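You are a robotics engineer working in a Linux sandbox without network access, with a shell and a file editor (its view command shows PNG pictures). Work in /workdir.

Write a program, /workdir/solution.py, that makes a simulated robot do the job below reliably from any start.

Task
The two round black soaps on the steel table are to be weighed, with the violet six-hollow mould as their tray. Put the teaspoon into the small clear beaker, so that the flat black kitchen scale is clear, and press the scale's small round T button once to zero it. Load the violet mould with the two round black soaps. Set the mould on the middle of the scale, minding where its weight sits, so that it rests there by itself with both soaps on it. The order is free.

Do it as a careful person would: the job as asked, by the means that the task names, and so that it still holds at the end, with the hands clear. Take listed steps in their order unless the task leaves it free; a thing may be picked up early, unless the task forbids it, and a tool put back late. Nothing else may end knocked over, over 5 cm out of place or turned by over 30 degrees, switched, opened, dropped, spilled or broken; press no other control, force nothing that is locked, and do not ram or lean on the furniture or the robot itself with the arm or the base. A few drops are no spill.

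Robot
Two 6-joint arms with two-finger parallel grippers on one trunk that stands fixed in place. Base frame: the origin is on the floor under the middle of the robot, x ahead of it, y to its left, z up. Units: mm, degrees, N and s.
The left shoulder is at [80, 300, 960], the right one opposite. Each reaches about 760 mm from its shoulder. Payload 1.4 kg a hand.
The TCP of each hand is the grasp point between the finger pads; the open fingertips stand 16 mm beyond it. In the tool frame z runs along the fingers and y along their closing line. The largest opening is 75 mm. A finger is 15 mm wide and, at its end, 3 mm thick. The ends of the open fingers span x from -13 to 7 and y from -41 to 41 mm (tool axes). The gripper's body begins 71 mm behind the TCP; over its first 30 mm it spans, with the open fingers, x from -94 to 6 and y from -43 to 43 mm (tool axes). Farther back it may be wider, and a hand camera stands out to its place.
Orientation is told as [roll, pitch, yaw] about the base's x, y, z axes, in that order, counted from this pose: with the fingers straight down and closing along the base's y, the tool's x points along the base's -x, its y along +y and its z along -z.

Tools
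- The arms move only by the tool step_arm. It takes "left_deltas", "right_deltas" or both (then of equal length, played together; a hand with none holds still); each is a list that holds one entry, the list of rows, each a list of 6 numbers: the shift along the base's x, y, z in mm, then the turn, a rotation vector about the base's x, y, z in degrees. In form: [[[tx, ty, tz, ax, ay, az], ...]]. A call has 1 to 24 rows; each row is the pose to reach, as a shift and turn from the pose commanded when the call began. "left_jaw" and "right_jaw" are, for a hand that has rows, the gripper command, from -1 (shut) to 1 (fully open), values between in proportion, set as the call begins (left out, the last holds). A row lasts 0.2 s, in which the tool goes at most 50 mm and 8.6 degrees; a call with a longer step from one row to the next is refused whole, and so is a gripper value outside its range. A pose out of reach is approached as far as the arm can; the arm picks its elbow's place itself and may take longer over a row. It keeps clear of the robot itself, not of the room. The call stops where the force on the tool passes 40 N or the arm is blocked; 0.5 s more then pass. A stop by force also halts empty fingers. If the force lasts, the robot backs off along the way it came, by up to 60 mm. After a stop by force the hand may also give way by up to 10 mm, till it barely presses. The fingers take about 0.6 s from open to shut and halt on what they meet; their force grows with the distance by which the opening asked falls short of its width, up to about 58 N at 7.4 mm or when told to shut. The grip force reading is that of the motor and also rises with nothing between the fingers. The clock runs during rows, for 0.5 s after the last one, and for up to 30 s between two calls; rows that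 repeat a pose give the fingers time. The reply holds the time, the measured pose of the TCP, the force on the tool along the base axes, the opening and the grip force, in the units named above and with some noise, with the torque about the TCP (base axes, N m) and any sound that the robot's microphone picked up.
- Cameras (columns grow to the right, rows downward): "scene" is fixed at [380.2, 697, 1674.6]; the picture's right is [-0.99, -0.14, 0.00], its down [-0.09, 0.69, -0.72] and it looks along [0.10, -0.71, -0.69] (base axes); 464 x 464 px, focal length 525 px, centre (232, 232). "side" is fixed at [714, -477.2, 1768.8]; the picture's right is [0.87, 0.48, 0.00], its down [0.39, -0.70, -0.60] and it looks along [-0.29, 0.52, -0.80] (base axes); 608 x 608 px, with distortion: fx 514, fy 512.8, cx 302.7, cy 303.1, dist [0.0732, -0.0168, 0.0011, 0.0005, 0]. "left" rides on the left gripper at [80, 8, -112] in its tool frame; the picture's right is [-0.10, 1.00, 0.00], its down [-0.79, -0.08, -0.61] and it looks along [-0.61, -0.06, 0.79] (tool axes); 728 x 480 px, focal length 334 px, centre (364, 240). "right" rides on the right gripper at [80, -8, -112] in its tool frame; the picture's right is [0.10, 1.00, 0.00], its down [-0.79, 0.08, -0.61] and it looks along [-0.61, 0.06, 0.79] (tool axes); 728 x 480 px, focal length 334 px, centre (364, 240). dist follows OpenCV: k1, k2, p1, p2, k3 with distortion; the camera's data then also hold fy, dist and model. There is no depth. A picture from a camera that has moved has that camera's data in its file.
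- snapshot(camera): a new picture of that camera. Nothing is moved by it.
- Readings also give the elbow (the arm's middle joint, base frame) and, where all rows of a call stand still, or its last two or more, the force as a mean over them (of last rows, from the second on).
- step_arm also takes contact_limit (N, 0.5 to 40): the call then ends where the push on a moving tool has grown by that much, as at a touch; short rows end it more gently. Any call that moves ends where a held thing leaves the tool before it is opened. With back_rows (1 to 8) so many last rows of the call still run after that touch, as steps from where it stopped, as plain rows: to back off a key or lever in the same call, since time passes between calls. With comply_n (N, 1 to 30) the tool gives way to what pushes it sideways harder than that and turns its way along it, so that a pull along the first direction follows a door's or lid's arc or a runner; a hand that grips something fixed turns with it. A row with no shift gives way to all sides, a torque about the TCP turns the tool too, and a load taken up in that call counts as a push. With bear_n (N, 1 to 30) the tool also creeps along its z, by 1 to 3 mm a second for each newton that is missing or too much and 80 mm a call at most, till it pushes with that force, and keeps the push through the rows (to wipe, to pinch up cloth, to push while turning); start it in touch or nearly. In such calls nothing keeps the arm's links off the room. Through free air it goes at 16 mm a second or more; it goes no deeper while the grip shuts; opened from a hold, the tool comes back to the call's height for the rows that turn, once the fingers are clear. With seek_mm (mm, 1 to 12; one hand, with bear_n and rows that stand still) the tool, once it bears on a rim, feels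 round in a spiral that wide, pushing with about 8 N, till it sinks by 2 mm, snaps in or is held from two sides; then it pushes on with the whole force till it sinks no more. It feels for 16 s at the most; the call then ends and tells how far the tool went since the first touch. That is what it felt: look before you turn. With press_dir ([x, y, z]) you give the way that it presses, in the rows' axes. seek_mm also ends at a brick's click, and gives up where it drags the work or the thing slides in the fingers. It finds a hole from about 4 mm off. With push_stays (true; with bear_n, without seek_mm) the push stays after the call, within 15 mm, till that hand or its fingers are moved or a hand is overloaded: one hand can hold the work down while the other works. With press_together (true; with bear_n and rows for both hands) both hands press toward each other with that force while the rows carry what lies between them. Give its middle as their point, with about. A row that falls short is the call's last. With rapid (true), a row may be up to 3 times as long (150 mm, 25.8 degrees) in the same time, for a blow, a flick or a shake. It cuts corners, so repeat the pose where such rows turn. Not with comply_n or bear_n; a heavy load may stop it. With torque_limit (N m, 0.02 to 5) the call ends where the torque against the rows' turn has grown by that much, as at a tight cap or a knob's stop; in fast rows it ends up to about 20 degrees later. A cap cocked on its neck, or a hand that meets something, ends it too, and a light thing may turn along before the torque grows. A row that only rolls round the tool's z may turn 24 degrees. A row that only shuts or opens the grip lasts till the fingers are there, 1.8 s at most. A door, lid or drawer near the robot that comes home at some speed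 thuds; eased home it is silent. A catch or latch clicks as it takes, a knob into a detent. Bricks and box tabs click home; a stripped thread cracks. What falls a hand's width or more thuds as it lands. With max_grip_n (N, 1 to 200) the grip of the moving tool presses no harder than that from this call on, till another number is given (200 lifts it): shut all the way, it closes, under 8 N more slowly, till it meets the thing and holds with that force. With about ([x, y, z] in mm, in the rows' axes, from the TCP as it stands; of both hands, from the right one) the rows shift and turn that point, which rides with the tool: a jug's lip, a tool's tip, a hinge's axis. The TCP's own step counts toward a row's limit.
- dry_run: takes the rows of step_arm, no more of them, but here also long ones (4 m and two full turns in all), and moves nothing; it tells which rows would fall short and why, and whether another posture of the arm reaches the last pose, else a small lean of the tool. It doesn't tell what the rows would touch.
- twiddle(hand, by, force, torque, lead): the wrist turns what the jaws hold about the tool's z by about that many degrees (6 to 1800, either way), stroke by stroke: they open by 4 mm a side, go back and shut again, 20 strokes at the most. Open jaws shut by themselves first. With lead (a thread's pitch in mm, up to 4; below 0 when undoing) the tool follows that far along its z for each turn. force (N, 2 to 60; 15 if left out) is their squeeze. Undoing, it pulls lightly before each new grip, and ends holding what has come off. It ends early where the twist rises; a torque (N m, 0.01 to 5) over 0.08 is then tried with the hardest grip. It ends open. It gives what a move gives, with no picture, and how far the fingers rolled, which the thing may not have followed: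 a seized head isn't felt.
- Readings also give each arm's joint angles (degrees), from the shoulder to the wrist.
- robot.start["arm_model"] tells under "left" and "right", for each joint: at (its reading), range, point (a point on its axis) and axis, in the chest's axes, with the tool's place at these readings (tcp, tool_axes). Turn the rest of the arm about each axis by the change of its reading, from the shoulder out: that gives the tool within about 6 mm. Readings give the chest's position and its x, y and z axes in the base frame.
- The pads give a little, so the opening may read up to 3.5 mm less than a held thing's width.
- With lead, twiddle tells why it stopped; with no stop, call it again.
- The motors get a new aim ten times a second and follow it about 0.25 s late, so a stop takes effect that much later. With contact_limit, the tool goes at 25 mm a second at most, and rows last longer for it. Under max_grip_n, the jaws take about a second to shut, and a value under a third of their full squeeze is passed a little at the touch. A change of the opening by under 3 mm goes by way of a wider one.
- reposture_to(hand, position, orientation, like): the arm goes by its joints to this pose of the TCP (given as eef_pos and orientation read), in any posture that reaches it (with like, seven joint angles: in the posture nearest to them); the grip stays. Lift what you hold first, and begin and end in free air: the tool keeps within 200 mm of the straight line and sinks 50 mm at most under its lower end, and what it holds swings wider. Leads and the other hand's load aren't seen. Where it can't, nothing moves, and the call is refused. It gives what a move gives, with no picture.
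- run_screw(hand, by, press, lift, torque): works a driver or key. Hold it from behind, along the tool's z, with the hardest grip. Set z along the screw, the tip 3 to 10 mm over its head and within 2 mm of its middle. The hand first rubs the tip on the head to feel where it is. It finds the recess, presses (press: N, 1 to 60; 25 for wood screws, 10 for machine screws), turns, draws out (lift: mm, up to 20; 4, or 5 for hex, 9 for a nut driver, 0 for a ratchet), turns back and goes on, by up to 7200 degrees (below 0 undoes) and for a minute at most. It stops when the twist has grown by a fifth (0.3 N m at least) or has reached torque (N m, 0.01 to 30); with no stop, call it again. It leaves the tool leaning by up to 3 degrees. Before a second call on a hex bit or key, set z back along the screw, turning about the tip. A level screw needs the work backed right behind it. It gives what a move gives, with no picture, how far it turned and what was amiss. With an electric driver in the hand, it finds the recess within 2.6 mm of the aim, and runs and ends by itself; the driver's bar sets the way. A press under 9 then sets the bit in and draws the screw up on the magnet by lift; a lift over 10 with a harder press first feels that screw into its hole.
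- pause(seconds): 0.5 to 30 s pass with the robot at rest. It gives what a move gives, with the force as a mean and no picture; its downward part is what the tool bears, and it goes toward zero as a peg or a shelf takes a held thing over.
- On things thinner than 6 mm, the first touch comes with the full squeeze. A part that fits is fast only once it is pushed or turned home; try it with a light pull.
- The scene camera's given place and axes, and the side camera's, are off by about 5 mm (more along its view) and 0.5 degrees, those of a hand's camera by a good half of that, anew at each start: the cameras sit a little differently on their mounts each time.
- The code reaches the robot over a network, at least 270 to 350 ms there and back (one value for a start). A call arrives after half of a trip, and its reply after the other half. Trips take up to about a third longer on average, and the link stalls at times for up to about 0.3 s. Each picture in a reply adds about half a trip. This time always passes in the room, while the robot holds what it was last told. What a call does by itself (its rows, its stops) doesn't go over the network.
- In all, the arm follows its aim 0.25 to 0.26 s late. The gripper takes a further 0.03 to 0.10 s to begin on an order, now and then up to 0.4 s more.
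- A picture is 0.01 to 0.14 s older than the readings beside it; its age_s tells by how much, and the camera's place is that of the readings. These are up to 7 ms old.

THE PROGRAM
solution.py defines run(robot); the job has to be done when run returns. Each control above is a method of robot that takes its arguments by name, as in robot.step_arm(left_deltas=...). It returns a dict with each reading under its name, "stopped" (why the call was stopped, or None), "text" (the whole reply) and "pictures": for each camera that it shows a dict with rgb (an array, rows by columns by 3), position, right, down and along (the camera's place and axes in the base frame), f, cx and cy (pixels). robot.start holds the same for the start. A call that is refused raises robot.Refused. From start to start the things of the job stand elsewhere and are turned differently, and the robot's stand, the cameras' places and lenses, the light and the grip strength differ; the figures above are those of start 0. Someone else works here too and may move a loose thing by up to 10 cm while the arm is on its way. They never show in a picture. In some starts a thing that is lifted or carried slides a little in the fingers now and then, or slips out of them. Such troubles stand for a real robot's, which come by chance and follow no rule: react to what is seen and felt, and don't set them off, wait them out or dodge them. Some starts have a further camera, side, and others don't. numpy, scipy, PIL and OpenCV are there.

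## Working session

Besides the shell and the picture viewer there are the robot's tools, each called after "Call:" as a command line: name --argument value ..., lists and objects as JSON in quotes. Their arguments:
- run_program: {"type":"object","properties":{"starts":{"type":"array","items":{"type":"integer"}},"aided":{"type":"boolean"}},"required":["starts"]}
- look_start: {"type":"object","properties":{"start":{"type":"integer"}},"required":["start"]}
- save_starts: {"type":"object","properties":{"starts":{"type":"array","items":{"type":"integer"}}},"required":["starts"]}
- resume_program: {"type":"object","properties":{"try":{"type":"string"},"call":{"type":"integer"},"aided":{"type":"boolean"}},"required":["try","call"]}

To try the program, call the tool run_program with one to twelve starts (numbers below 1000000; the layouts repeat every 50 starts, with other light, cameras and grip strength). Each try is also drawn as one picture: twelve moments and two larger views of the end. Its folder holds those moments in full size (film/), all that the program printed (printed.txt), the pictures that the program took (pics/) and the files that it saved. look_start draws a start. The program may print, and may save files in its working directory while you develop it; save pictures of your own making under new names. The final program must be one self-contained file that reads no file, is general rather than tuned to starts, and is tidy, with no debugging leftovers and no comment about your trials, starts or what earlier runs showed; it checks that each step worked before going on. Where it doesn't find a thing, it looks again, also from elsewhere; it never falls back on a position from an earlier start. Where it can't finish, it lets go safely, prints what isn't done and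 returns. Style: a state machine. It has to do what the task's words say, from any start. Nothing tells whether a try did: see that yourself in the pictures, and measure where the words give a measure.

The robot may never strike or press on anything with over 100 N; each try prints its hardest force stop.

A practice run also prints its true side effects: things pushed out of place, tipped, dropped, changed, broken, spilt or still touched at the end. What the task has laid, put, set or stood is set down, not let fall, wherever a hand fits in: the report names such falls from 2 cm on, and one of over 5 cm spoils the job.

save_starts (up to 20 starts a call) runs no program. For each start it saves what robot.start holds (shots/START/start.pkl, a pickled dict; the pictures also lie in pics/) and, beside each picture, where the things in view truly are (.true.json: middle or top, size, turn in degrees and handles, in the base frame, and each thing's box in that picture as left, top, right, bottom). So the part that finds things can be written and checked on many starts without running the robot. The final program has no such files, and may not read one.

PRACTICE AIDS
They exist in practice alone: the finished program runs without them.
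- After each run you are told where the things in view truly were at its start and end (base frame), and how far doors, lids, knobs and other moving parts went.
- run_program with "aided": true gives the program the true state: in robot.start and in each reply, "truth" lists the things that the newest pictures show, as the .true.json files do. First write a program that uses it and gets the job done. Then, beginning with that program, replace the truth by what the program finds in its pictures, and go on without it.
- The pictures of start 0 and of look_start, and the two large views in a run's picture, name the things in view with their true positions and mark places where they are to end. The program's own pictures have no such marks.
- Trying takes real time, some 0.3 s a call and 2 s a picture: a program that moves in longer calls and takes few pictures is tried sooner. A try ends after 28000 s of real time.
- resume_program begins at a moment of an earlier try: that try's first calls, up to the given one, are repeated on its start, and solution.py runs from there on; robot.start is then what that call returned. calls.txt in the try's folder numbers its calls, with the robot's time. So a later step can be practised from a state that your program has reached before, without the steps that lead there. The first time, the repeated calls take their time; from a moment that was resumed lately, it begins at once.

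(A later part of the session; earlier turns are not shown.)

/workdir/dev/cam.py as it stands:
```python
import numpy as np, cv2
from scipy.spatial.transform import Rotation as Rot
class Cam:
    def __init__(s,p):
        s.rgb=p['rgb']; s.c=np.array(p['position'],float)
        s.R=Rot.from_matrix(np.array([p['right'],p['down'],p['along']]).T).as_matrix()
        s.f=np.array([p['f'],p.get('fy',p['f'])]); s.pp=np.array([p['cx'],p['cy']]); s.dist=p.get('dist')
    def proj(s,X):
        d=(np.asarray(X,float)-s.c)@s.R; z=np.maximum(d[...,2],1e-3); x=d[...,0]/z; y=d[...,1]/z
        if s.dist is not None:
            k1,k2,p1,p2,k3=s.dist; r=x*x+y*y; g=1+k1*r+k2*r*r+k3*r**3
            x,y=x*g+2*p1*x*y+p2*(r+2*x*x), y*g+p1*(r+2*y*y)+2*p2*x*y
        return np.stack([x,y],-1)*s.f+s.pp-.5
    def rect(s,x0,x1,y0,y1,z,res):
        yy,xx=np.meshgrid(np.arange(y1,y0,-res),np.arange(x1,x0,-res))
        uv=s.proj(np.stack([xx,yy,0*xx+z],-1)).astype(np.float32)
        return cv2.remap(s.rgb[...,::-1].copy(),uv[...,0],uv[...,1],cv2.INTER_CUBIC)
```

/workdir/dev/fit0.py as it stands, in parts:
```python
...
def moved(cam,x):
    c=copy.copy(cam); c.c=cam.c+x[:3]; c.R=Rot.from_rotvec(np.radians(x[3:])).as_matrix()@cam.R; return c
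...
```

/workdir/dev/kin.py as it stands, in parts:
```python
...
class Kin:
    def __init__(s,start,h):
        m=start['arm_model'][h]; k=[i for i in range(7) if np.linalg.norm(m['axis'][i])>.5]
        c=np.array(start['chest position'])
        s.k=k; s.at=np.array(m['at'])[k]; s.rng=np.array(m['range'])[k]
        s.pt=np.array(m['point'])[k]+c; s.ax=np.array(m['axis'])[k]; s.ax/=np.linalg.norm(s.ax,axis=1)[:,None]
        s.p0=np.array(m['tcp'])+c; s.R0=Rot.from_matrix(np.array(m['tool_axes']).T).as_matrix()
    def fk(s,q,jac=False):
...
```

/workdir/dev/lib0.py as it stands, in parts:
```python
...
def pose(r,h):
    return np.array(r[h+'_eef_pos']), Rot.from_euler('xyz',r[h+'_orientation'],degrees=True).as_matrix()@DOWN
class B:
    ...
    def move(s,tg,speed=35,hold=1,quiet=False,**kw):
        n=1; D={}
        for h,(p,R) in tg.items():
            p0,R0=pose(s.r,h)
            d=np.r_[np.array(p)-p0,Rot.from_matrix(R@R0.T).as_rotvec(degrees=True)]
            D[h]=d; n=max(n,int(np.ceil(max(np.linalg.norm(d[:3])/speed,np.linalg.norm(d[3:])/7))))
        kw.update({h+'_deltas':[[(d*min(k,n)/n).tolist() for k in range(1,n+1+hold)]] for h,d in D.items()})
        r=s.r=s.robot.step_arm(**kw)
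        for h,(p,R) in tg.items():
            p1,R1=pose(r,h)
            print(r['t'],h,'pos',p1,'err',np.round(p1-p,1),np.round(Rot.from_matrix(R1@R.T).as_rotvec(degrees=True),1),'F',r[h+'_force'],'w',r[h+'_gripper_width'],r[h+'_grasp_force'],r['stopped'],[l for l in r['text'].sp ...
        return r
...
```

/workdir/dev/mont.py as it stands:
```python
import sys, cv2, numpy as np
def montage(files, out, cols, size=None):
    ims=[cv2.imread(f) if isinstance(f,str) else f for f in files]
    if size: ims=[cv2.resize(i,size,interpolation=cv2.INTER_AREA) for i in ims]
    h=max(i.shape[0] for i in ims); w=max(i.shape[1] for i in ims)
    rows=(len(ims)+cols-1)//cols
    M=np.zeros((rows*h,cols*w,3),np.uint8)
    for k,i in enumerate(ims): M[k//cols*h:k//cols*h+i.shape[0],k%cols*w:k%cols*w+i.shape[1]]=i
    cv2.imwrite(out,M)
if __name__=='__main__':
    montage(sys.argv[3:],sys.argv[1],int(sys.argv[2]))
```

```bash
cd /workdir; mkdir -p src; cat > dev/t3.py <<'E'
import pickle, sys
sys.path.insert(0,'dev')
from fit0 import *
from lib0 import pose
np.set_printoptions(precision=2,suppress=True,linewidth=190)
data=[]
for i in range(50):
    if i==16: continue
    s=pickle.load(open(f'shots/{i}/start.pkl','rb'))
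    for h in('left','right'):
        c=Cam(s['pictures'][h]); p,R=pose(s,h); c.c=R.T@(c.c-p); c.R=R.T@c.R
        data.append([h,c,cv2.GaussianBlur(np.log(c.rgb.max(2).astype(np.float32)+20),(0,0),.7),np.zeros(6)])
# outer edge (x=6): y as a function of z ; inner edge (y=37.5): x as a function of z
zo=np.array([12,5,-5,-15,-30,-45.]); yo=np.array([40.5,41.5,43,45.5,52,58.])
zi=np.array([13,8,0,-10,-22.]); xi=np.array([-5,-9,-17,-25,-34.])
def model(yo,xi):
    a=np.arange(-44,12,2.); b=np.arange(-21,12,1.5)
    O=np.stack([6+0*a,np.interp(a,zo[::-1],yo[::-1]),a],1); I=np.stack([np.interp(b,zi[::-1],xi[::-1]),37.5+0*b,b],1)
    P=[];T=[];N=[]
    for sg in(1,-1):
        for E,n in((O,[0,1,0]),(I,[0,-1,0])):
            P.append(E*[1,sg,1]); T.append(np.gradient(E,axis=0)*[1,sg,1]); N.append(np.tile(n,(len(E),1))*[1,sg,1])
    return np.vstack(P),np.vstack(T),np.vstack(N)
def meas(c,F,P,T,N,rg):
    u=c.proj(P); t=c.proj(P+.2*T)-u; n=np.stack([t[:,1],-t[:,0]],1); n/=np.linalg.norm(n,axis=1)[:,None]; n*=np.sign(((c.proj(P+N)-u)*n).sum(1))[:,None]
    s=np.arange(-rg-1,rg+1.01,.5); q=u[:,None]+s[None,:,None]*n[:,None]
    pr=map_coordinates(F,[q[...,1],q[...,0]],order=1); pr=np.exp(pr); g=(pr[:,2:]-pr[:,:-2])/np.minimum.accumulate(pr,1)[:,1:-1]
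    k=np.clip(g.argmax(1),1,g.shape[1]-2); I=np.arange(len(k)); a,b,cc=g[I,k-1],g[I,k],g[I,k+1]
    return u,n,s[1:-1][k]+.5*np.clip(.5*(a-cc)/np.minimum(a-2*b+cc,-1e-6),-1,1),b>.15
pri=np.array([3,3,3,.35,.35,.35])
for it,rg in enumerate((25,20,12,8,5,3,3,3,3)):
    P,T,N=model(yo,xi); v=np.r_[yo,xi]; Hs=np.eye(11)*.01; bs=np.zeros(11); store=[]; R=[]
    for d in data:
        c=moved(d[1],d[3]); u,n,e,ok=meas(c,d[2],P,T,N,rg)
        J=np.stack([((moved(c,k*.01).proj(P)-u)*n).sum(1)/.01 for k in np.eye(6)],1)
        Jm=np.stack([((c.proj(model((v+k*.01)[:6],(v+k*.01)[6:])[0])-u)*n).sum(1)/.01 for k in np.eye(11)],1)
        w=ok*1.
        for _ in range(5):
            A=(J*w[:,None]).T@J+np.diag(2/pri**2); b=(J*w[:,None]).T@e-2*d[3]/pri**2; x=np.linalg.solve(A,b); r=e-J@x; w=ok/(1+(r/(rg/3))**2)**2
        C=(J*w[:,None]).T@Jm; Hs+=(Jm*w[:,None]).T@Jm-C.T@np.linalg.solve(A,C); bs+=(Jm*w[:,None]).T@e-C.T@np.linalg.solve(A,b); store.append((A,b,C)); R.append(np.where(ok,r,np.nan))
    dv=np.linalg.solve(Hs,bs) if it>1 else np.zeros(11)
    for d,(A,b,C) in zip(data,store): d[3]=d[3]+np.linalg.solve(A,b-C@dv)
    yo=yo+dv[:6]; xi=xi+dv[6:]
X=np.array([d[3] for d in data]); R=np.array(R)
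print(yo,xi); print('left',X[::2].mean(0),X[::2].std(0)); print('right',X[1::2].mean(0),X[1::2].std(0))
print(np.nanmedian(R[::2],0)); print(np.nanmedian(abs(R)), np.sort(np.nanmean(abs(R)<1,1))[:10]); print(X[0],X[1],X[18],X[19],X[50],X[51],X[64],X[65])
E
python3 dev/t3.py
```

```text
[39.5  40.76 42.46 44.42 50.8  57.12] [ -7.6  -12.11 -19.21 -25.49 -33.13]
left [-1.51 -0.18 -0.13 -0.01 -0.06  0.01] [3.05 2.3  3.03 0.14 0.09 0.1 ]
right [-0.74  0.3  -0.92 -0.01 -0.   -0.05] [2.46 2.   2.47 0.12 0.1  0.06]
[-0.1  -0.08 -0.07 -0.06 -0.04 -0.05 -0.05 -0.05 -0.03 -0.02 -0.02 -0.08 -0.    0.05  0.08  0.02 -0.03  0.03  0.12  0.19  0.28  0.3   0.22  0.18  0.16  0.17  0.16  0.17 -0.29 -0.24 -0.29
 -0.18 -0.1  -0.11 -0.06 -0.05 -0.01  0.05  0.04  0.06  0.2   0.13  0.21  0.25  0.19  0.19  0.17  0.15  0.15  0.15  0.1   0.12  0.1   0.07  0.05  0.01  0.04 -0.02 -0.01  0.01  0.05  0.03
  0.07  0.11  0.07  0.03 -0.24 -0.25 -0.27 -0.08 -0.04 -0.04 -0.05 -0.12 -0.09 -0.12 -0.06 -0.04  0.17  0.26  0.19  0.17  0.11  0.15 -0.01  0.09  0.02 -0.   -0.02 -0.12 -0.06 -0.09 -0.17
 -0.13 -0.14 -0.24 -0.17 -0.18 -0.15 -0.13]
0.13465664587343695 [0.86 0.87 0.87 0.88 0.88 0.88 0.89 0.89 0.89 0.9 ]
[-0.83  0.45  3.28  0.09 -0.06 -0.05] [ 0.13  1.84 -3.33 -0.25  0.03  0.02] [-4.56 -1.49  2.06  0.04 -0.05  0.05] [ 3.41  2.13 -2.85 -0.17  0.11 -0.05] [-1.7  -0.24  2.95 -0.18  0.1   0.1 ] [ 1.78  0.78  1.73 -0.05 -0.05 -0.06] [ 3.13  2.12 -1.37 -0.37  0.02  0.1 ] [-4.27  0.66  1.32 -0.15  0.    0.03]
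```

```bash
cd /workdir; cat > src/a_core.py <<'E'
"""Weigh two soaps in their mould: clear the scale, zero it, load the mould and set it on the pan.

Units are mm, degrees and N. Poses are 4 x 4 matrices in the base frame.
"""
import cv2
import numpy as np
from scipy.ndimage import map_coordinates

HANDS = ("left", "right")
X, Y, Z = np.eye(3)


class Setback(Exception):
    """A step did not work out; its state may be tried again."""


# ---------------------------------------------------------------- geometry

def unit(v):
    return v / (np.linalg.norm(v, axis=-1, keepdims=True) + 1e-12)


def wrap(angle, period=360.0):
    return (angle + period / 2) % period - period / 2


def heading(v):
    return np.degrees(np.arctan2(v[..., 1], v[..., 0]))


def spin(axis, angle):
    """Rotations about the base axis 0, 1 or 2; the angle may be an array."""
    a = np.radians(np.asarray(angle, float))
    i, j = (axis + 1) % 3, (axis + 2) % 3
    R = np.zeros(a.shape + (3, 3))
    R[..., axis, axis] = 1
    R[..., i, i] = R[..., j, j] = np.cos(a)
    R[..., j, i] = np.sin(a)
    R[..., i, j] = -np.sin(a)
    return R


def turn(vector):
    return cv2.Rodrigues(np.radians(np.asarray(vector, float)))[0]


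def turn_vector(R):
    w = np.array([R[2, 1] - R[1, 2], R[0, 2] - R[2, 0], R[1, 0] - R[0, 1]]) / 2
    return unit(w) * np.degrees(np.arctan2(np.linalg.norm(w), (np.trace(R) - 1) / 2))


def pose(p=(0, 0, 0), R=np.eye(3)):
    p, R = np.asarray(p, float), np.asarray(R, float)
    T = np.zeros(np.broadcast_shapes(p.shape[:-1], R.shape[:-2]) + (4, 4))
    T[..., :3, :3], T[..., :3, 3], T[..., 3, 3] = R, p, 1
    return T


def inverse(T):
    return np.linalg.inv(T)


def apply(T, points):
    return np.asarray(points, float) @ np.swapaxes(T[..., :3, :3], -1, -2) + (
        T[..., None, :3, 3] if np.ndim(points) > 1 else T[..., :3, 3])


def shifted(T, shift):
    return pose(T[..., :3, 3] + shift, T[..., :3, :3])


def nudged(T, twist):
    """T shifted and turned (about its own origin) along the base axes."""
    return pose(T[:3, 3] + twist[:3], turn(twist[3:]) @ T[:3, :3])


def twist_between(A, B):
    return np.r_[B[:3, 3] - A[:3, 3], turn_vector(B[:3, :3] @ A[:3, :3].T)]


def hand_turn(azimuth, tilt, roll=0.0):
    """Fingers leaning by tilt from straight down toward azimuth, rolled about their length."""
    return spin(2, azimuth) @ spin(1, 180 - np.asarray(tilt, float)) @ spin(2, roll)


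# ---------------------------------------------------------------- the arm's kinematics

class Chain:
    """Closed-form kinematics: base yaw, three pitch joints, side swing and roll."""

    def __init__(self, start, hand):
        model = start["arm_model"][hand]
        used = [i for i, axis in enumerate(model["axis"]) if np.any(axis)]
        points = np.array(model["point"])[used] + start["chest position"]
        axes = unit(np.array(model["axis"])[used])
        tool = pose(np.add(model["tcp"], start["chest position"]), np.array(model["tool_axes"]).T)
        wrist = points[5] + axes[5] * ((points[4] - points[5]) @ axes[5])
        self.base = np.r_[points[0, :2], points[1, 2]]
        self.offset = np.linalg.norm(points[1, :2] - points[0, :2])
        self.links = np.linalg.norm(np.diff([points[1], points[2], points[3], wrist], axis=0), axis=1)
        self.wrist = apply(inverse(tool), wrist) * [1, 0, 1]
        q = self.joints(tool)
        ranges = np.array(model["range"])[used]
        self.limits = ranges + (q - np.array(model["at"])[used])[:, None]
        for j in (0, 4, 5):
            self.limits[j] = np.array([-1, 1]) * (ranges[j, 1] - ranges[j, 0]) / 2 if j else (-120, 120)
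        self.limits[2, 0] = 4.0

    def skeleton(self, q):
        """Shoulder, elbow, wrist pitch joint and wrist centre."""
        pitch = np.radians(np.cumsum(q[..., 1:4], axis=-1))
        zero = np.zeros(q.shape[:-1] + (1,))
        out = self.offset + np.concatenate([zero, np.cumsum(self.links * np.sin(pitch), -1)], -1)
        up = np.concatenate([zero, np.cumsum(self.links * np.cos(pitch), -1)], -1)
        yaw = np.radians(q[..., :1])
        return self.base + np.stack([out * np.cos(yaw), out * np.sin(yaw), up], -1)

    def tool(self, q):
        R = spin(2, q[..., 0]) @ spin(1, q[..., 1:4].sum(-1)) @ spin(0, q[..., 4]) @ spin(2, q[..., 5])
        return pose(self.skeleton(q)[..., 3, :] - R @ self.wrist, R)

    def joints(self, T):
        w = apply(T, self.wrist) - self.base
        yaw = heading(w)
        M = spin(2, -yaw) @ T[..., :3, :3]
        pitch = np.arctan2(M[..., 0, 2], M[..., 2, 2])
        pitch = np.where(pitch < -1, pitch + 2 * np.pi, pitch)
        a, b, c = self.links
        out = np.hypot(w[..., 0], w[..., 1]) - self.offset - c * np.sin(pitch)
        up = w[..., 2] - c * np.cos(pitch)
        bend = (out ** 2 + up ** 2 - a * a - b * b) / (2 * a * b)
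        elbow = np.arccos(np.clip(bend, -1, 1))
        shoulder = np.arctan2(out, up) - np.arctan2(b * np.sin(elbow), a + b * np.cos(elbow))
        side = -np.arcsin(np.clip(M[..., 1, 2], -1, 1))
        roll = np.arctan2(M[..., 1, 0], M[..., 1, 1])
        elbow_or_gap = np.where(bend > 1, 1 - bend, elbow)
        return np.stack([yaw, *np.degrees([shoulder, elbow_or_gap, pitch - shoulder - elbow, side, roll])], -1)

    def margin(self, q):
        """Degrees left to the nearest joint limit; a nearly straight elbow counts as near."""
        room = np.minimum(q - self.limits[:, 0], self.limits[:, 1] - q)
        return (room * [1, 1, 0.4, 1, 1, 1]).min(-1)


# ---------------------------------------------------------------- what is believed about the world

class Belief:
    """A Kalman filter over the errors of arms and cameras and the poses of the things."""

    def __init__(self):
        self.x, self.P, self.part = np.zeros(0), np.zeros((0, 0)), {}

    def set(self, name, mean, sigma):
        if name not in self.part:
            self.part[name] = np.arange(len(self.x), len(self.x) + len(sigma))
            self.x = np.pad(self.x, (0, len(sigma)))
            self.P = np.pad(self.P, (0, len(sigma)))
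        i = self.part[name]
        self.x[i] = mean
        self.P[i, :] = self.P[:, i] = 0
        self.P[i, i] = np.square(sigma)

    def get(self, name, x=None):
        return (self.x if x is None else x)[self.part[name]]

    def fade(self, name, keep, sigma):
        i = self.part[name]
        self.x[i] *= keep
        self.P[i, :] *= keep
        self.P[:, i] *= keep
        self.P[i, i] += (1 - keep ** 2) * np.square(sigma)

    def slope(self, function, names):
        """Jacobian of a pose-valued function of the state, as twists."""
        H, T = np.zeros((6, len(self.x))), function(self.x)
        for i in np.concatenate([self.part[name] for name in names]):
            x = self.x.copy()
            x[i] += 0.01
            H[:, i] = twist_between(T, function(x)) / 0.01
        return H

    def update(self, H, spread, twist, information):
        gain = self.P @ H.T @ inverse(spread)
        self.x = self.x + gain @ twist
        self.P = self.P - gain @ (spread - inverse(information + inverse(spread))) @ gain.T
        self.P = (self.P + self.P.T) / 2


class Arm:
    """One arm: where its hand truly is, and moves that make up for the friction of its joints."""

    FRICTION = np.array([0.18, 0.55, 0.42, 0.36, 0.28, 0.26])
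    PLAY = [0.6, 0.6, 0.6, 0.1, 0.1, 0.12]
    SAG = [0.7, 0.7, 1.6, 1.0]

    def __init__(self, robot, belief, hand):
        self.robot, self.belief, self.hand = robot, belief, hand
        self.chain = Chain(robot.start, hand)
        self.lag = np.zeros(6)
        self.read(robot.start)
        belief.set(hand + " joints", 0, [1.0, 1.0, 1.0, 2.0, 2.2, 2.8])
        belief.set(hand + " base", 0, [4, 4, 3, 0.3, 0.3, 0.1])
        belief.set(hand + " sag", self.SAG, [0.6, 1.0, 1.0, 1.0])
        belief.set(hand + " tool", 0, [1.5, 1.5, 1.5])
        belief.set(hand + " play", 0, self.PLAY)
        belief.set(hand + " mount", 0, [3, 3, 3, 0.25, 0.25, 0.25])
        self.errors = [hand + part for part in (" joints", " base", " sag", " tool", " play")]

    def read(self, reply):
        roll, pitch, yaw = reply[self.hand + "_orientation"]
        self.reading = pose(reply[self.hand + "_eef_pos"],
                            spin(2, yaw) @ spin(1, pitch) @ spin(0, roll) @ spin(1, 180))
        self.q = self.chain.joints(self.reading)
        self.width = reply[self.hand + "_gripper_width"]
        self.force = np.array(reply[self.hand + "_force"])

    def true_pose(self, q=None, x=None):
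        q = self.q if q is None else q
        joints, base, sag, tool, play = (self.belief.get(name, x) for name in self.errors)
        bones = self.chain.skeleton(q)
        T = self.chain.tool(q)
        weight = apply(T, [-43, 0, -110])
        outward = spin(2, q[0])
        levers = np.r_[(weight - bones[:3]) @ outward[:, 0], -T[2, 2] * 57 * np.sin(np.radians(q[4]))]
        levers[3] = 57 * np.sin(np.radians(q[4])) * -np.cos(np.radians(q[1:4].sum())) * -1
        T = self.chain.tool(q + joints + np.r_[0, sag * levers / [1000, 1000, 200, 200], 0])
        T = pose(self.chain.base + base[:3], turn(base[3:])) @ shifted(T, -self.chain.base) @ pose(tool)
        return nudged(T, play)

    def joints_for(self, target):
        """The joint readings at which the hand truly is at the target."""
        aim = target
        for _ in range(4):
            q = self.chain.joints(aim)
            aim = target @ inverse(self.true_pose(q)) @ self.chain.tool(q)
        return self.chain.joints(aim)

    def step(self, rows, **options):
        if "jaw" in options:
            options[self.hand + "_jaw"] = float(np.clip(options.pop("jaw") / 37.5 - 1, -1, 1))
        before = self.reading
        self.reply = self.robot.step_arm(**{self.hand + "_deltas": [np.round(rows, 3).tolist()]}, **options)
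        self.read(self.reply)
        way = twist_between(before, self.reading)
        keep = np.exp(-(np.linalg.norm(way[:3]) + 4 * np.linalg.norm(way[3:])) / 150)
        self.belief.fade(self.hand + " play", keep, self.PLAY)
        return self.reply["stopped"]

    def follow(self, path, **options):
        """Play joint readings, one a row. Tells why the arm was stopped, if it was."""
        for first in range(0, len(path), 23):
            last, lag, rows = self.q, self.lag, []
            begin = self.chain.tool(last + lag)
            for q in path[first:first + 23]:
                share = np.clip((q - last) / 0.08, -1, 1)
                lag = lag + np.abs(share) ** 2 * (np.sign(share) * self.FRICTION - lag)
                rows.append(twist_between(begin, self.chain.tool(q + lag)))
                last = q
            stopped = self.step(rows + rows[-1:], **options)
            self.lag = np.clip(last + lag - self.q, -self.FRICTION, self.FRICTION)
            if stopped:
                return stopped
        return None

    def line_to(self, target, speed):
        """Joint readings along the straight way to a true pose, at so many mm a row."""
        begin, end = self.reading, self.chain.tool(self.joints_for(target))
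        way = twist_between(begin, end)
        count = int(max(np.linalg.norm(way[:3]), 5.5 * np.linalg.norm(way[3:])) / speed) + 1
        return self.chain.joints(np.array([nudged(begin, way * k / count) for k in range(1, count + 1)]))

    def settle(self, target, speed=20.0, within=0.7, tries=4):
        for _ in range(tries):
            self.follow(self.line_to(target, speed))
            miss = twist_between(self.true_pose(), target)
            if np.linalg.norm(miss[:3]) < within and np.linalg.norm(miss[3:]) < 1.0:
                break
        return miss[:3]

    def set_jaw(self, width, **options):
        self.step([np.zeros(6)] * 5, jaw=width, **options)
E
python3 - <<'E'
import re
s=open('/workdir/src/a_core.py').read()
s=s.replace('''        levers = np.r_[(weight - bones[:3]) @ outward[:, 0], -T[2, 2] * 57 * np.sin(np.radians(q[4]))]
        levers[3] = 57 * np.sin(np.radians(q[4])) * -np.cos(np.radians(q[1:4].sum())) * -1
''','''        swing_axis = outward @ spin(1, q[1:4].sum())[:, 0]
        levers = np.r_[(weight - bones[:3]) @ outward[:, 0], np.cross(weight - bones[3], -Z) @ swing_axis]
''')
open('/workdir/src/a_core.py','w').write(s)
E
cat > dev/t.py <<'E'
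import pickle, sys
sys.path.insert(0,'src'); sys.path.insert(0,'dev')
from a_core import *
np.set_printoptions(precision=2,suppress=True,linewidth=170)
class R: pass
for s in (0,9,26):
    st,log,pics=pickle.load(open(f'runs/006_start{s}/log.pkl','rb')); r=R(); r.start=st
    for h in HANDS:
        a=Arm(r,Belief(),h); c=a.chain; print(s,h,c.base,c.offset,c.links,c.wrist,c.limits.T.ravel())
        E=[]
        for cmd,rd,n,hold in log:
            a.read(rd); q=np.array(rd[h+'_joint angles'])[[0,1,3,4,5,6]]; E.append(np.r_[abs(a.q[0])-abs(q[0]),a.q[1:4]-q[1:4],abs(a.q[4])-abs(q[4]-90),abs(a.q[5])-abs(q[5]),abs(twist_between(a.reading,c.tool(a.q))).max()])
        print('  ',np.mean(E,0),np.std(E,0), twist_between(a.reading,a.true_pose()))
E
python3 dev/t.py
```

```text
0 left [ 59.9 300.  960. ] 20.000249998437525 [263.98 252.26  74.01] [ -43.98   -0.   -166.27] [-120.    -88.      4.    -74.24  -88.   -118.    120.    118.    161.24  101.76   88.    118.  ]
   [ -0.01   0.02 -13.8   13.78  -0.02   0.     0.  ] [0.03 0.06 0.09 0.06 0.04 0.05 0.  ] [-1.73 -0.01 -2.57 -0.    0.81 -0.  ]
0 right [  59.9 -300.   960. ] 20.000249998437525 [264.02 252.29  74.  ] [ -43.95   -0.   -166.28] [-120.    -88.02    4.    -74.26  -88.   -118.    120.    117.98  161.27  101.74   88.    118.  ]
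   [  0.01   0.01 -13.76  13.75  -0.02  -0.01   0.  ] [0.03 0.05 0.08 0.06 0.05 0.04 0.  ] [-1.71 -0.   -2.58 -0.    0.81  0.  ]
9 left [ 60.  299.9 960. ] 20.000249998437518 [263.97 252.18  73.99] [ -44.01    0.   -166.26] [-120.    -88.      4.    -74.24  -88.   -118.    120.    118.    161.23  101.76   88.    118.  ]
   [ -0.01   0.03 -13.79  13.77   0.02  -0.     0.  ] [0.03 0.06 0.1  0.08 0.05 0.04 0.  ] [-1.7  -0.   -2.55 -0.    0.81  0.  ]
9 right [  60.  -300.1  960. ] 19.98424379354895 [264.04 252.33  74.  ] [ -44.04    0.   -166.32] [-120.    -88.      4.    -74.24  -88.   -118.    120.    118.    161.25  101.76   88.    118.  ]
   [  0.03  -0.01 -13.75  13.76   0.     0.02   0.  ] [0.04 0.06 0.07 0.06 0.05 0.04 0.  ] [-1.7  -0.01 -2.57 -0.01  0.81  0.  ]
26 left [ 60. 300. 960.] 20.000249998437518 [264.04 252.22  74.06] [ -43.94   -0.   -166.26] [-120.    -88.01    4.    -74.24  -88.   -118.    120.    117.99  161.26  101.76   88.    118.  ]
   [ -0.01  -0.08 -13.59  13.67   0.02   0.03   0.  ] [0.04 0.28 0.57 0.29 0.05 0.04 0.  ] [-1.75  0.   -2.54  0.    0.8   0.  ]
26 right [  60. -300.  960.] 20.000249998437518 [263.99 252.27  73.95] [ -44.01   -0.   -166.27] [-120.    -88.01    4.    -74.24  -88.   -118.    120.    117.99  161.25  101.76   88.    118.  ]
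   [  0.01  -0.   -13.75  13.74  -0.02   0.     0.  ] [0.03 0.05 0.06 0.06 0.05 0.04 0.  ] [-1.73  0.   -2.59  0.    0.81  0.  ]
```

```bash
cd /workdir; cat > src/b_view.py <<'E'


# ---------------------------------------------------------------- pictures

FINGER_OUTER = np.array([[7.1, 19.6, -44.5], [7.1, 13.3, -29.5], [7.1, 6.9, -14.5], [7.1, 5.0, -4.5],
                         [7.1, 3.3, 5.5], [7.1, 2.0, 12.5]])
FINGER_INNER = np.array([[-32.0, 0, -21.5], [-24.4, 0, -9.5], [-18.1, 0, 0.5], [-11.0, 0, 8.5], [-6.5, 0, 13.5]])
FINGER_REST = np.array([[7.1, 0, 16], [-6, 0, 16], [7.1, 0, -60], [7.1, 27, -58], [-60, 0, -40]])


def finger_points(points, width, side):
    return (points + [0, width / 2, 0]) * [1, side, 1]


class Edges:
    """Points on a thing's edges. Across each, a feature of the picture falls along the normal
    (a step) or peaks (a ridge)."""

    def __init__(self, points, tangents, normals, feature, ridge=False, weight=1.0):
        self.points, self.tangents, self.normals = points, unit(tangents), normals
        self.feature, self.ridge, self.weight = feature, ridge, weight

    @classmethod
    def chain(cls, corners, normal, feature, step=4.0, **options):
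        """Along a polyline; without a normal, the feature falls to the right of a level line."""
        corners = np.asarray(corners, float)
        along = np.r_[0, np.cumsum(np.linalg.norm(np.diff(corners, axis=0), axis=1))]
        count = max(int(along[-1] / step), 2)
        at = (np.arange(count) + 0.5) * along[-1] / count
        place = lambda s: np.stack([np.interp(s, along, corners[:, k]) for k in range(3)], 1)
        tangents = unit(place(at + step / 4) - place(at - step / 4))
        normals = np.cross(tangents, Z) if normal is None else np.tile(normal, (count, 1))
        return cls(place(at), tangents, normals, feature, **options)

    def only(self, chosen):
        return Edges(self.points[chosen], self.tangents[chosen], self.normals[chosen],
                     self.feature, self.ridge, self.weight)


def ring(centre, radius, first=0.0, last=360.0):
    a = np.radians(np.linspace(first, last, 97))
    return np.asarray(centre, float) + radius * np.stack([np.cos(a), np.sin(a), 0 * a], 1)


def rounded_box(centre, half_x, half_y, radius):
    corners = [ring(np.add(centre, [sx * (half_x - radius), sy * (half_y - radius), 0]), radius, 90 * k, 90 * k + 90)
               for k, (sx, sy) in enumerate(((1, 1), (-1, 1), (-1, -1), (1, -1)))]
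    return np.vstack(corners + [corners[0][:1]])


class View:
    """A picture with its camera, whose true pose is a function of the belief."""

    def __init__(self, name, picture, belief, arm=None):
        self.name, self.belief, self.arm = name, belief, arm
        self.rgb = np.asarray(picture["rgb"])[..., :3].astype(np.float32)
        left, _, right = np.linalg.svd(np.array([picture[k] for k in ("right", "down", "along")], float).T)
        self.given = pose(picture["position"], left @ right)
        self.focal = np.array([picture["f"], picture.get("fy", picture["f"])], float)
        self.centre = np.array([picture["cx"], picture["cy"]], float) - 0.5
        self.distortion = picture.get("dist")
        self.features = {}
        self.free = np.ones(self.rgb.shape[:2], np.uint8)
        if arm is None:
            self.errors = [name]
            if name not in belief.part:
                belief.set(name, 0, [5, 5, 10, 0.5, 0.5, 0.5])
        else:
            if not hasattr(arm, "mount"):
                arm.mount = inverse(arm.reading) @ self.given
            self.q = arm.chain.joints(self.given @ inverse(arm.mount))
            self.width = arm.width
            self.errors = arm.errors + [name + " mount"]

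    def on_hand(self, x=None):
        return nudged(self.arm.mount, self.belief.get(self.name + " mount", x))

    def camera(self, x=None):
        if self.arm is None:
            return self.given @ nudged(np.eye(4), self.belief.get(self.name, x))
        return self.arm.true_pose(self.q, x) @ self.on_hand(x)

    def project(self, points, camera=None):
        camera = self.camera() if camera is None else camera
        d = (points - camera[:3, 3]) @ camera[:3, :3]
        uv = np.where(d[..., 2:] > 5, d[..., :2] / np.maximum(d[..., 2:], 5), 9.0)
        if self.distortion is not None:
            k1, k2, p1, p2, k3 = self.distortion
            u, v = uv[..., 0], uv[..., 1]
            r = np.minimum(u * u + v * v, 1.5)
            gain = 1 + r * (k1 + r * (k2 + r * k3))
            uv = np.stack([u * gain + 2 * p1 * u * v + p2 * (r + 2 * u * u),
                           v * gain + 2 * p2 * u * v + p1 * (r + 2 * v * v)], -1)
        return uv * self.focal + self.centre

    def hide(self, pixels, border=5):
        hull = cv2.convexHull(np.clip(pixels, -3000, 3000).astype(np.int32))
        cv2.fillConvexPoly(self.free, hull, 0)
        cv2.polylines(self.free, [hull], True, 0, 2 * border)

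    def hide_fingers(self):
        for side in (-1, 1):
            points = finger_points(np.vstack([FINGER_OUTER, FINGER_INNER, FINGER_REST]), self.width, side)
            self.hide(self.project(points, self.on_hand()))
        rail = np.array([[x, y, -45] for x in (-92, -120) for y in (-80, 80)] + [[7, -75, -60], [7, 75, -60]])
        self.free[int(self.project(rail, self.on_hand())[:, 1].min()):] = 0

    def sees(self, pixels):
        return self.sample(self.free, pixels, 0) > 0.99

    @staticmethod
    def sample(image, pixels, outside=np.nan):
        return map_coordinates(image, [pixels[..., 1], pixels[..., 0]], np.float32, 1, cval=outside)

    def feature(self, name):
        """A number for each pixel, scaled so that a clear edge steps by about 1. 'dark' is 'light' negated."""
        if name not in self.features:
            r, g, b = cv2.split(cv2.GaussianBlur(self.rgb, (0, 0), 0.8))
            self.features[name] = {
                "violet": lambda: (np.minimum(r, b) - 0.7 * g) / 40,
                "light": lambda: np.log((r + g + b) / 3 + 25),
                "dark": lambda: -np.log((r + g + b) / 3 + 25),
                "green": lambda: (g - (r + b) / 2) / 16,
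            }[name]()
        return self.features[name]

    def across(self, edges, camera):
        """Where the edge points show, and the edges' normals there."""
        at = self.project(edges.points, camera)
        tangent = unit(self.project(edges.points + 0.3 * edges.tangents, camera) - at)
        normal = tangent[:, ::-1] * [1, -1]
        outward = self.project(edges.points + 0.3 * edges.normals, camera) - at
        return at, normal * np.where((outward * normal).sum(1) < 0, -1, 1)[:, None]

    def measure(self, edges, camera, reach):
        """For each edge point: its slope over the camera's twist, the offset to the picture's edge, its strength."""
        at, normal = self.across(edges, camera)
        s = np.arange(-reach - 3, reach + 3.01, 0.5)
        pixels = at[:, None] + s[:, None] * normal[:, None]
        profile = np.where(self.sees(pixels), self.sample(self.feature(edges.feature), pixels), np.nan)
        if edges.ridge:
            response = profile[:, 6:-6] - np.maximum(profile[:, :-12], profile[:, 12:])
        else:
            response = profile[:, 4:-8] - profile[:, 8:-4]
        s = s[6:-6]
        visible = np.isfinite(response[:, len(s) // 2])
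        response = np.nan_to_num(response)
        k = np.clip((np.sqrt(np.maximum(response, 0)) * np.exp(-0.4 * (s / reach) ** 2)).argmax(1), 1, len(s) - 2)
        a, b, c = (response[np.arange(len(k)), k + j] for j in (-1, 0, 1))
        offset = s[k] + 0.5 * np.clip(0.5 * (a - c) / np.minimum(a - 2 * b + c, -1e-6), -1, 1)
        ray = edges.points - camera[:3, 3]
        d = ray @ camera[:3, :3]
        depth = np.maximum(d[:, 2:], 5)
        pull = normal * self.focal / depth
        pull = np.c_[pull, -(pull * d[:, :2] / depth).sum(1)] @ camera[:3, :3].T
        return -np.c_[pull, np.radians(np.cross(ray, pull))], offset, np.where(visible, b, np.nan)

    def shift_to_match(self, outline, camera, reach=72):
        """Coarse search for a camera that is off by some degrees. Gives the twist to try first."""
        best, fields = (-np.inf, None), {}
        for name in {edges.feature for edges in outline}:
            smooth = cv2.GaussianBlur(self.feature(name), (0, 0), 3)
            slopes = np.stack([cv2.Sobel(smooth, cv2.CV_32F, 1, 0), cv2.Sobel(smooth, cv2.CV_32F, 0, 1)]) / 8
            slopes *= self.free / (np.hypot(*slopes) + 0.04)
            fields[name] = np.pad(slopes, ((0, 0), (reach, reach), (reach, reach)))
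        for roll in (-6, -3, 0, 3, 6):
            for ahead in (-12, 0, 12):
                twist = np.r_[camera[:3, 2] * ahead, camera[:3, 2] * roll]
                score, spots = np.zeros((reach + 1, reach + 1), np.float32), []
                for edges in outline:
                    at, normal = self.across(edges, nudged(camera, twist))
                    inside = ((at > 0) & (at < np.array(self.free.shape[::-1]) - 1)).all(1)
                    spots.append(at[inside])
                    for (u, v), n in zip(at[inside].astype(int), normal[inside] * edges.weight):
                        patch = fields[edges.feature][:, v:v + 2 * reach + 1:2, u:u + 2 * reach + 1:2]
                        score -= n[0] * patch[0] + n[1] * patch[1]
                if score.max() > best[0] and score.max() > 0:
                    shift = 2.0 * np.array(np.unravel_index(score.argmax(), score.shape))[::-1] - reach
                    was = np.vstack(spots).mean(0)
                    rays = unit(np.c_[(np.array([was + shift, was]) - self.centre) / self.focal, [1, 1]])
                    best = score.max(), twist + np.r_[0, 0, 0, camera[:3, :3] @ np.degrees(np.cross(*rays))]
        return best[1]

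    def fit(self, outline, relative, names, coarse=False, reach=None, needed=0.6, fewest=25):
        """Match an outline to the picture and, if enough of it is there, let the belief learn from it.

        relative(x) is the camera's pose in the outline's frame. Gives the share of edge points found."""
        camera = relative(self.belief.x)
        H = self.belief.slope(relative, names)
        spread = H @ self.belief.P @ H.T + np.diag(np.square([0.25, 0.25, 0.25, 0.04, 0.04, 0.04]))
        twist = self.shift_to_match(outline, camera) if coarse else np.zeros(6)
        if twist is None:
            return 0.0
        reach = reach or (16 if self.arm else 7)
        for width in np.geomspace(reach, 2, 8).round():
            parts = [self.measure(edges, nudged(camera, twist), width) for edges in outline]
            J, offset, strength = (np.concatenate(column) for column in zip(*parts))
            seen = np.isfinite(strength)
            trust = np.clip(np.nan_to_num(strength) / 0.1 - 0.4, 0, 1)
            trust *= np.concatenate([np.full(len(e.points), e.weight) for e in outline])
            weights = trust
            for _ in range(5):
                information = (J.T * weights) @ J / max(width / 2, 1.2) ** 2
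                pull = (J.T * weights) @ offset / max(width / 2, 1.2) ** 2
                change = np.linalg.solve(information + inverse(spread), pull - inverse(spread) @ twist)
                miss = offset - J @ change
                weights = trust / (1 + (miss / max(width / 3, 0.8)) ** 2) ** 2
            twist = twist_between(camera, nudged(nudged(camera, twist), change))
        found = (np.abs(miss) < 1.3) & (np.nan_to_num(strength) > 0.07)
        share = found.sum() / max(seen.sum(), 1) if found.sum() >= fewest else 0.0
        self.surprise = float(twist @ inverse(spread) @ twist)
        self.last = (outline, nudged(camera, twist), found, seen, miss)
        if share >= needed and self.surprise < 60:
            self.belief.update(H, spread, twist, information)
            return share
        return 0.0

    def fit_fingers(self):
        outline = [Edges.chain(finger_points(points, self.width, side), np.array([0, side * way, 0]), "dark", 2.0)
                   for side in (-1, 1) for points, way in ((FINGER_OUTER, 1), (FINGER_INNER, -1))]
        return self.fit(outline, self.on_hand, [self.name + " mount"], reach=25)

    def fit_thing(self, name, outline, **options):
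        return self.fit(outline, lambda x: inverse(place_of(self.belief, name, x)) @ self.camera(x),
                        self.errors + [name, "table"], **options)


def place_of(belief, name, x=None):
    """A thing's frame: its origin is under its middle, on what it stands on."""
    px, py, height, yaw = belief.get(name, x)
    return pose([px, py, belief.get("table", x)[0] + height], spin(2, yaw))
E
cat > dev/exp_head.py <<'E'

import pickle
np.set_printoptions(precision=1,suppress=True,linewidth=170)
HOLLOWS=[(x,y) for x in(-40.5,40.5) for y in(-79,0,79)]
MOULD=[Edges.chain(rounded_box([0,0,30],86,125.5,12),None,'violet',5)]+[Edges.chain(ring([x,y,30],33)[::-1],None,'violet',5) for x,y in HOLLOWS]
class X_:
    def __init__(s,robot):
        s.robot=robot; s.b=Belief(); s.arm={h:Arm(robot,s.b,h) for h in HANDS}; s.truth={}
        for t in robot.start['truth']: s.truth.setdefault(t['name'].split()[-1],[]).append(t)
        s.b.set('table',900,[.01]); m=s.truth['mould'][0]; s.b.set('mould',[*m['centre'][:2],0,m['yaw']],[.01]*4)
        for h in HANDS: print('fingers',View(h,robot.start['pictures'][h],s.b,s.arm[h]).fit_fingers(), s.b.get(h+' mount'))
    def look(s,h,coarse=False,fit=True):
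        r=s.robot.snapshot(camera=h); s.last=r
        if h not in HANDS or not fit: return r
        v=View(h,r['pictures'][h],s.b,s.arm[h]); v.hide_fingers(); T=s.arm[h].true_pose()
        sh=v.fit_thing('mould',MOULD,coarse=coarse); print('look',h,round(sh,2),round(v.surprise,1),'moved',twist_between(T,s.arm[h].true_pose()),'err',twist_between(s.arm[h].reading,s.arm[h].true_pose()))
        return r
    def go(s,h,p,R,speed=30,**kw):
        a=s.arm[h]; path=a.line_to(pose(p,R),speed); m=a.chain.margin(path).min()
        st=a.follow(path,**kw); s.rep(h,p,f'm{m:.0f} {st or ""}')
    def rep(s,h,p=None,t=''):
        a=s.arm[h]; T=a.true_pose(); print(a.reply['t'],h,T[:3,3],'' if p is None else T[:3,3]-p,'F',a.force,'w',a.width,a.reply[h+'_grasp_force'],t,[l for l in a.reply['text'].split('\n') if 'sound' in l or 'reach' in l or 'heard' in l] or '')
    def things(s,*names):
        print('  truth',[(t['name'].split()[-1],t.get('centre'),t.get('yaw'),t.get('tilt')) for t in s.last['truth'] if t['name'].split()[-1] in names])
    def rise(s):
        for h in HANDS:
            a=s.arm[h]; s.go(h,a.reading[:3,3]+[0,0,135],hand_turn(0,12))
E
cat > dev/mk.sh <<'E'
#!/bin/bash
cat src/a_core.py src/b_view.py dev/exp_head.py $1 > solution.py
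E
chmod +x dev/mk.sh; cat > dev/e1.py <<'E'
def run(robot):
    s=X_(robot); s.rise(); h='right'; a=s.arm[h]
    s.go(h,[420,-140,1050],hand_turn(20,22)); s.look(h,True)
    s.go(h,[480,-160,965],hand_turn(15,22),jaw=0); s.look(h)
    c=np.array([479.5,-159,0]); R=hand_turn(15,22)
    for z in range(950,905,-5): s.go(h,c+[0,0,z],R)
    s.look(h); s.go(h,c+[0,0,970],R)
    c=np.array([520,-120,0]); s.go(h,c+[0,0,965],R); s.look(h)
    for z in range(955,930,-4): s.go(h,c+[0,0,z],R)
    s.go(h,c+[0,0,985],R,jaw=75)
    R=hand_turn(3,22); c=np.array([480,-280,0])
    s.go(h,c+[0,0,960],R); s.look(h); print(a.settle(pose(c+[0,0,950],R))); s.look(h)
    s.go(h,c+[0,0,924],R,speed=10); s.look(h)
    a.set_jaw(0,max_grip_n=25); s.rep(h); s.look(h); s.things('soap')
    s.go(h,c+[0,0,985],R,speed=15); s.look(h); s.things('soap')
    R=hand_turn(15,22); c=np.array([479.5,-159,0])
    s.go(h,c+[0,0,975],R); s.look(h);  print(a.settle(pose(c+[0,0,962],R))); s.look(h); s.things('soap')
    for z in range(957,935,-3): s.go(h,c+[0,0,z],R)
    s.look(h); s.things('soap','mould')
    a.set_jaw(75); s.rep(h); s.go(h,c+[-10,0,1000],R); s.look(h); s.things('soap','mould')
E
dev/mk.sh dev/e1.py
```

```text
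(no output)
```

Call:
run_program --starts '[0]' --aided true

```text
start 0: the program ran to its end; ended at 79 s after 59 calls; force stops 0; side effects: none; picture: runs/007_start0/film.png
truly, at the start (base frame, mm): teaspoon middle [582.0, 136.0, 925.0], turned 50.0 degrees; lab beaker middle [575.0, 327.0, 947.0], turned -67.0 degrees; kitchen scale tare button middle [484.0, 95.0, 919.0], slid to -0.0 (shut 0.0, open 2.0); round charcoal soap middle [480.0, -280.0, 912.0], turned -90.0 degrees; left violet soap mould middle [520.0, -80.0, 915.0], turned 0.0 degrees; round charcoal soap middle [600.0, -280.0, 912.0], turned -90.0 degrees; kitchen scale pan top [588.0, 150.0, 918.0], turned -90.0 degrees; kitchen scale middle [570.0, 150.0, 909.0], turned -90.0 degrees
truly, at the end (base frame, mm): teaspoon middle [582.0, 136.0, 925.0], turned 50.0 degrees; lab beaker middle [575.0, 327.0, 947.0], turned -67.0 degrees; kitchen scale tare button middle [484.0, 95.0, 919.0], slid to -0.0 (shut 0.0, open 2.0); round charcoal soap middle [453.0, -312.0, 912.0], turned -108.0 degrees; left violet soap mould middle [491.0, -32.0, 925.0], turned 18.0 degrees; round charcoal soap middle [602.0, -288.0, 912.0], turned -85.0 degrees; kitchen scale pan top [588.0, 150.0, 918.0], turned -90.0 degrees; kitchen scale middle [570.0, 150.0, 909.0], turned -90.0 degrees
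truly, parts that move: kitchen scale tare button slides from 0 (shut) to 2 (open) mm: -0 at the start, -0 to -0 on the way, -0 at the end

look right 0.0 0.7 moved [0. 0. 0. 0. 0. 0.] err [-2.7 -0.2  1.   0.   0.5 -1.9]
[-0.6  1.9 -1.3]
look right 0.0 6.3 moved [0. 0. 0. 0. 0. 0.] err [-2.8 -0.2  1.   0.1  0.5 -1.9]
46.6 right [ 486.9 -279.5  933. ] [6.9 0.5 9. ] F [-0.3 -0.1  1.5] w 75.1 0.2 m28  
look right 0.0 1.2 moved [0. 0. 0. 0. 0. 0.] err [-2.9 -0.2  0.9  0.1  0.5 -1.9]
52.0 right [ 481.5 -275.3  927.1]  F [-1.9  0.   1. ] w 15.4 22.7  
look right 0.0 10.2 moved [0. 0. 0. 0. 0. 0.] err [-2.8 -0.1  1.   0.1  0.5 -1.9]
  truth [('soap', [453.0, -312.0, 912.0], -108.0, 0), ('soap', [601.0, -283.0, 912.0], -89.0, 0)]
54.4 right [ 479.4 -288.5  979.6] [-0.6 -8.5 -5.4] F [-3.2  0.6 -1.6] w 15.4 21.6 m24  
look right 0.0 0.1 moved [0. 0. 0. 0. 0. 0.] err [-2.8 -0.1  1.   0.1  0.4 -1.9]
  truth [('soap', [453.0, -312.0, 912.0], -108.0, 0), ('soap', [602.0, -288.0, 912.0], -85.0, 0)]
57.1 right [ 479.4 -162.4  974. ] [-0.1 -3.4 -1. ] F [-5.5 -2.3 -2.6] w 15.4 21.6 m22  
look right 0.0 0.6 moved [0. 0. 0. 0. 0. 0.] err [-1.9 -0.4  1.1 -0.   0.4 -1.9]
[ 0.5  0.2 -0.6]
look right 0.0 2.0 moved [0. 0. 0. 0. 0. 0.] err [-2.  -0.4  1.1 -0.   0.4 -1.9]
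  truth [('soap', [453.0, -312.0, 912.0], -108.0, 0), ('soap', [602.0, -288.0, 912.0], -85.0, 0)]
64.7 right [ 478.6 -158.5  957.4] [-0.9  0.5  0.4] F [-0.9 -0.3 -0.7] w 15.4 21.3 m23  
66.0 right [ 479.2 -159.6  955.1] [-0.3 -0.6  1.1] F [3.8 0.3 1. ] w 15.4 21.7 m24  
67.2 right [ 480.4 -157.7  952.8] [0.9 1.3 1.8] F [ 0.6 -0.2  1.2] w 15.4 20.9 m24  
68.6 right [ 481.6 -156.7  948.2] [2.1 2.3 0.2] F [-2.1 -1.   0.4] w 15.4 22.3 m24  
69.9 right [ 481.4 -157.6  947. ] [1.9 1.4 2. ] F [3.1 0.4 2.7] w 15.4 21.6 m24  
71.2 right [ 480.3 -157.2  940.9] [ 0.8  1.8 -1.1] F [4.6 0.5 2.5] w 15.7 23.5 m25  
72.4 right [ 480.1 -157.4  940.7] [0.6 1.6 1.7] F [3.5 0.2 1.6] w 15.7 23.1 m25  
73.7 right [ 480.2 -157.7  937.3] [0.7 1.3 1.3] F [-6.6 -2.6  0.1] w 15.8 24.1 m25  
look right 0.0 3.4 moved [0. 0. 0. 0. 0. 0.] err [-2.  -0.4  1.1 -0.   0.5 -1.9]
  truth [('soap', [453.0, -312.0, 912.0], -108.0, 0), ('mould', [491.0, -32.0, 929.0], 18.0, 2), ('soap', [602.0, -288.0, 912.0], -85.0, 0)]
76.7 right [ 478.1 -161.4  933.3]  F [-0.9 -0.6  1.2] w 75.2 0.2  
78.4 right [ 469.9 -160.4  997.4] [ 0.4 -1.4 -2.6] F [-0.1 -1.2 -2.6] w 75.2 0.1 m20  
look right 0.0 1.5 moved [0. 0. 0. 0. 0. 0.] err [-1.9 -0.4  1.2 -0.   0.4 -1.9]
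  truth [('soap', [453.0, -312.0, 912.0], -108.0, 0), ('mould', [491.0, -32.0, 925.0], 18.0, 5), ('soap', [602.0, -288.0, 912.0], -85.0, 0)]
```

```bash
cd /workdir; head -32 runs/007_start0/printed.txt | cut -c1-170; cd runs/007_start0/pics; ls *_right.png | tr '\n' ' '; python3 ../../../dev/mont.py ../../../dev/m.png 3 $(ls *_right.png | sed -n '3,8p')
```

```text
fingers 0.9607843137254902 [-0.1  0.4  4.3  0.   0.1 -0. ]
fingers 0.9509803921568627 [ 0.9  1.9 -2.1 -0.2  0.1  0. ]
1.9 left [ 305.8  297.5 1020.6] [-1.  -2.3  0.4] F [ 1.4  0.7 -1.1] w 75.0 0.0 m14  
4.0 right [ 308.7 -299.2 1020.3] [ 2.  -0.8  0.8] F [ 1.4 -0.3 -1.2] w 75.0 0.0 m15  
6.5 right [ 418.4 -139.7 1049.3] [-1.6  0.3 -0.7] F [ 0.  -1.1  0.4] w 75.0 0.2 m15  
look right 0.97 0.8 moved [ 0.2  0.2  4.2  0.3 -0.5 -2.1] err [-1.4 -0.5  1.1 -0.   0.3 -2.1]
9.2 right [ 479.1 -158.6  966.3] [-0.9  1.4  1.3] F [0.4 0.6 1.9] w 0.0 42.9 m21  
look right 0.93 5.0 moved [-0.9  1.1  0.1 -0.   0.   0.2] err [-2.3  0.7  1.  -0.1  0.4 -1.9]
11.0 right [ 478.8 -159.6  948.4] [-0.7 -0.6 -1.6] F [-0.3  0.4  0.7] w 0.0 43.0 m24  
12.3 right [ 479.  -158.3  943.8] [-0.5  0.7 -1.2] F [ 0.  -0.6  1.6] w 0.0 42.8 m24  
13.6 right [ 479.4 -160.1  939.9] [-0.1 -1.1 -0.1] F [2.  0.8 1.5] w 0.0 42.6 m25  
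14.9 right [ 480.2 -158.2  934.1] [ 0.7  0.8 -0.9] F [-1.1  0.3  0.1] w 0.0 43.0 m25  
16.3 right [ 480.9 -159.5  932.1] [ 1.4 -0.5  2.1] F [-1.3  0.2 -0.2] w 0.0 42.7 m26  
17.7 right [ 479.1 -157.8  923.9] [-0.4  1.2 -1.1] F [-0.3 -0.2  3.9] w 0.0 43.0 m26  
19.0 right [ 479.4 -159.8  923.8] [-0.1 -0.8  3.8] F [2.7 1.7 5.2] w 0.0 42.9 m26  
20.3 right [ 479.1 -158.4  923.3] [-0.4  0.6  8.3] F [1.9 0.1 8.6] w 0.0 42.6 m27  
21.6 right [ 479.3 -159.7  922.3] [-0.2 -0.7 12.3] F [-5.5 -0.7 10.9] w 0.0 43.0 m27  
look right 0.84 7.0 moved [ 0.  -0.3  1.2  0.1 -0.   0. ] err [-2.4  0.5  2.1  0.   0.4 -1.8]
23.7 right [ 478.7 -159.2  945.7] [ -0.8  -0.2 -24.3] F [-5.1 -1.5 -2.3] w 0.0 42.7 m22  
25.2 right [ 520.5 -121.6  957.9] [ 0.5 -1.6 -7.1] F [-7.7 -3.6 -3.6] w 0.0 42.2 m13  
look right 0.92 11.8 moved [ 0.1 -2.  -1.6  0.   0.1 -0.1] err [-1.7 -1.2  0.6 -0.   0.4 -1.9]
27.0 right [ 520.5 -120.   949. ] [ 0.5  0.  -6. ] F [5.7 1.4 1.3] w 0.0 42.9 m14  
28.4 right [ 520.8 -120.7  948.9] [ 0.8 -0.7 -2.1] F [2.6 1.2 1.2] w 0.0 43.1 m15  
29.6 right [ 520.3 -119.8  948.8] [0.3 0.2 1.8] F [6.5 2.2 3.1] w 0.0 42.6 m15  
30.9 right [ 520.3 -120.   948.5] [0.3 0.  5.5] F [5.8 1.9 3.6] w 0.0 42.7 m16  
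32.2 right [ 520.2 -120.5  947.6] [ 0.2 -0.5  8.6] F [2.3 1.7 8.5] w 0.0 42.3 m16  
33.5 right [ 520.3 -119.9  946.9] [ 0.3  0.1 11.9] F [ 1.4  0.  11.1] w 0.0 42.5 m17  
34.7 right [ 520.7 -120.7  945.9] [ 0.7 -0.7 14.9] F [-2.3 -0.6 15.4] w 0.0 42.8 m17  
36.2 right [ 517.2 -109.3  949.5] [ -2.8  10.7 -35.5] F [-5.8 -2.5 -2. ] w 75.1 0.1 m10  
38.5 right [ 482.9 -275.   944.4] [  2.9   5.  -15.6] F [7.  1.4 1.3] w 75.1 0.0 m16  
look right 0.0 0.7 moved [0. 0. 0. 0. 0. 0.] err [-2.7 -0.2  1.   0.   0.5 -1.9]
[-0.6  1.9 -1.3]
000_right.png 005_right.png 007_right.png 019_right.png 023_right.png 035_right.png 041_right.png 043_right.png 046_right.png 049_right.png 051_right.png 057_right.png 068_right.png 072_right.png 
```

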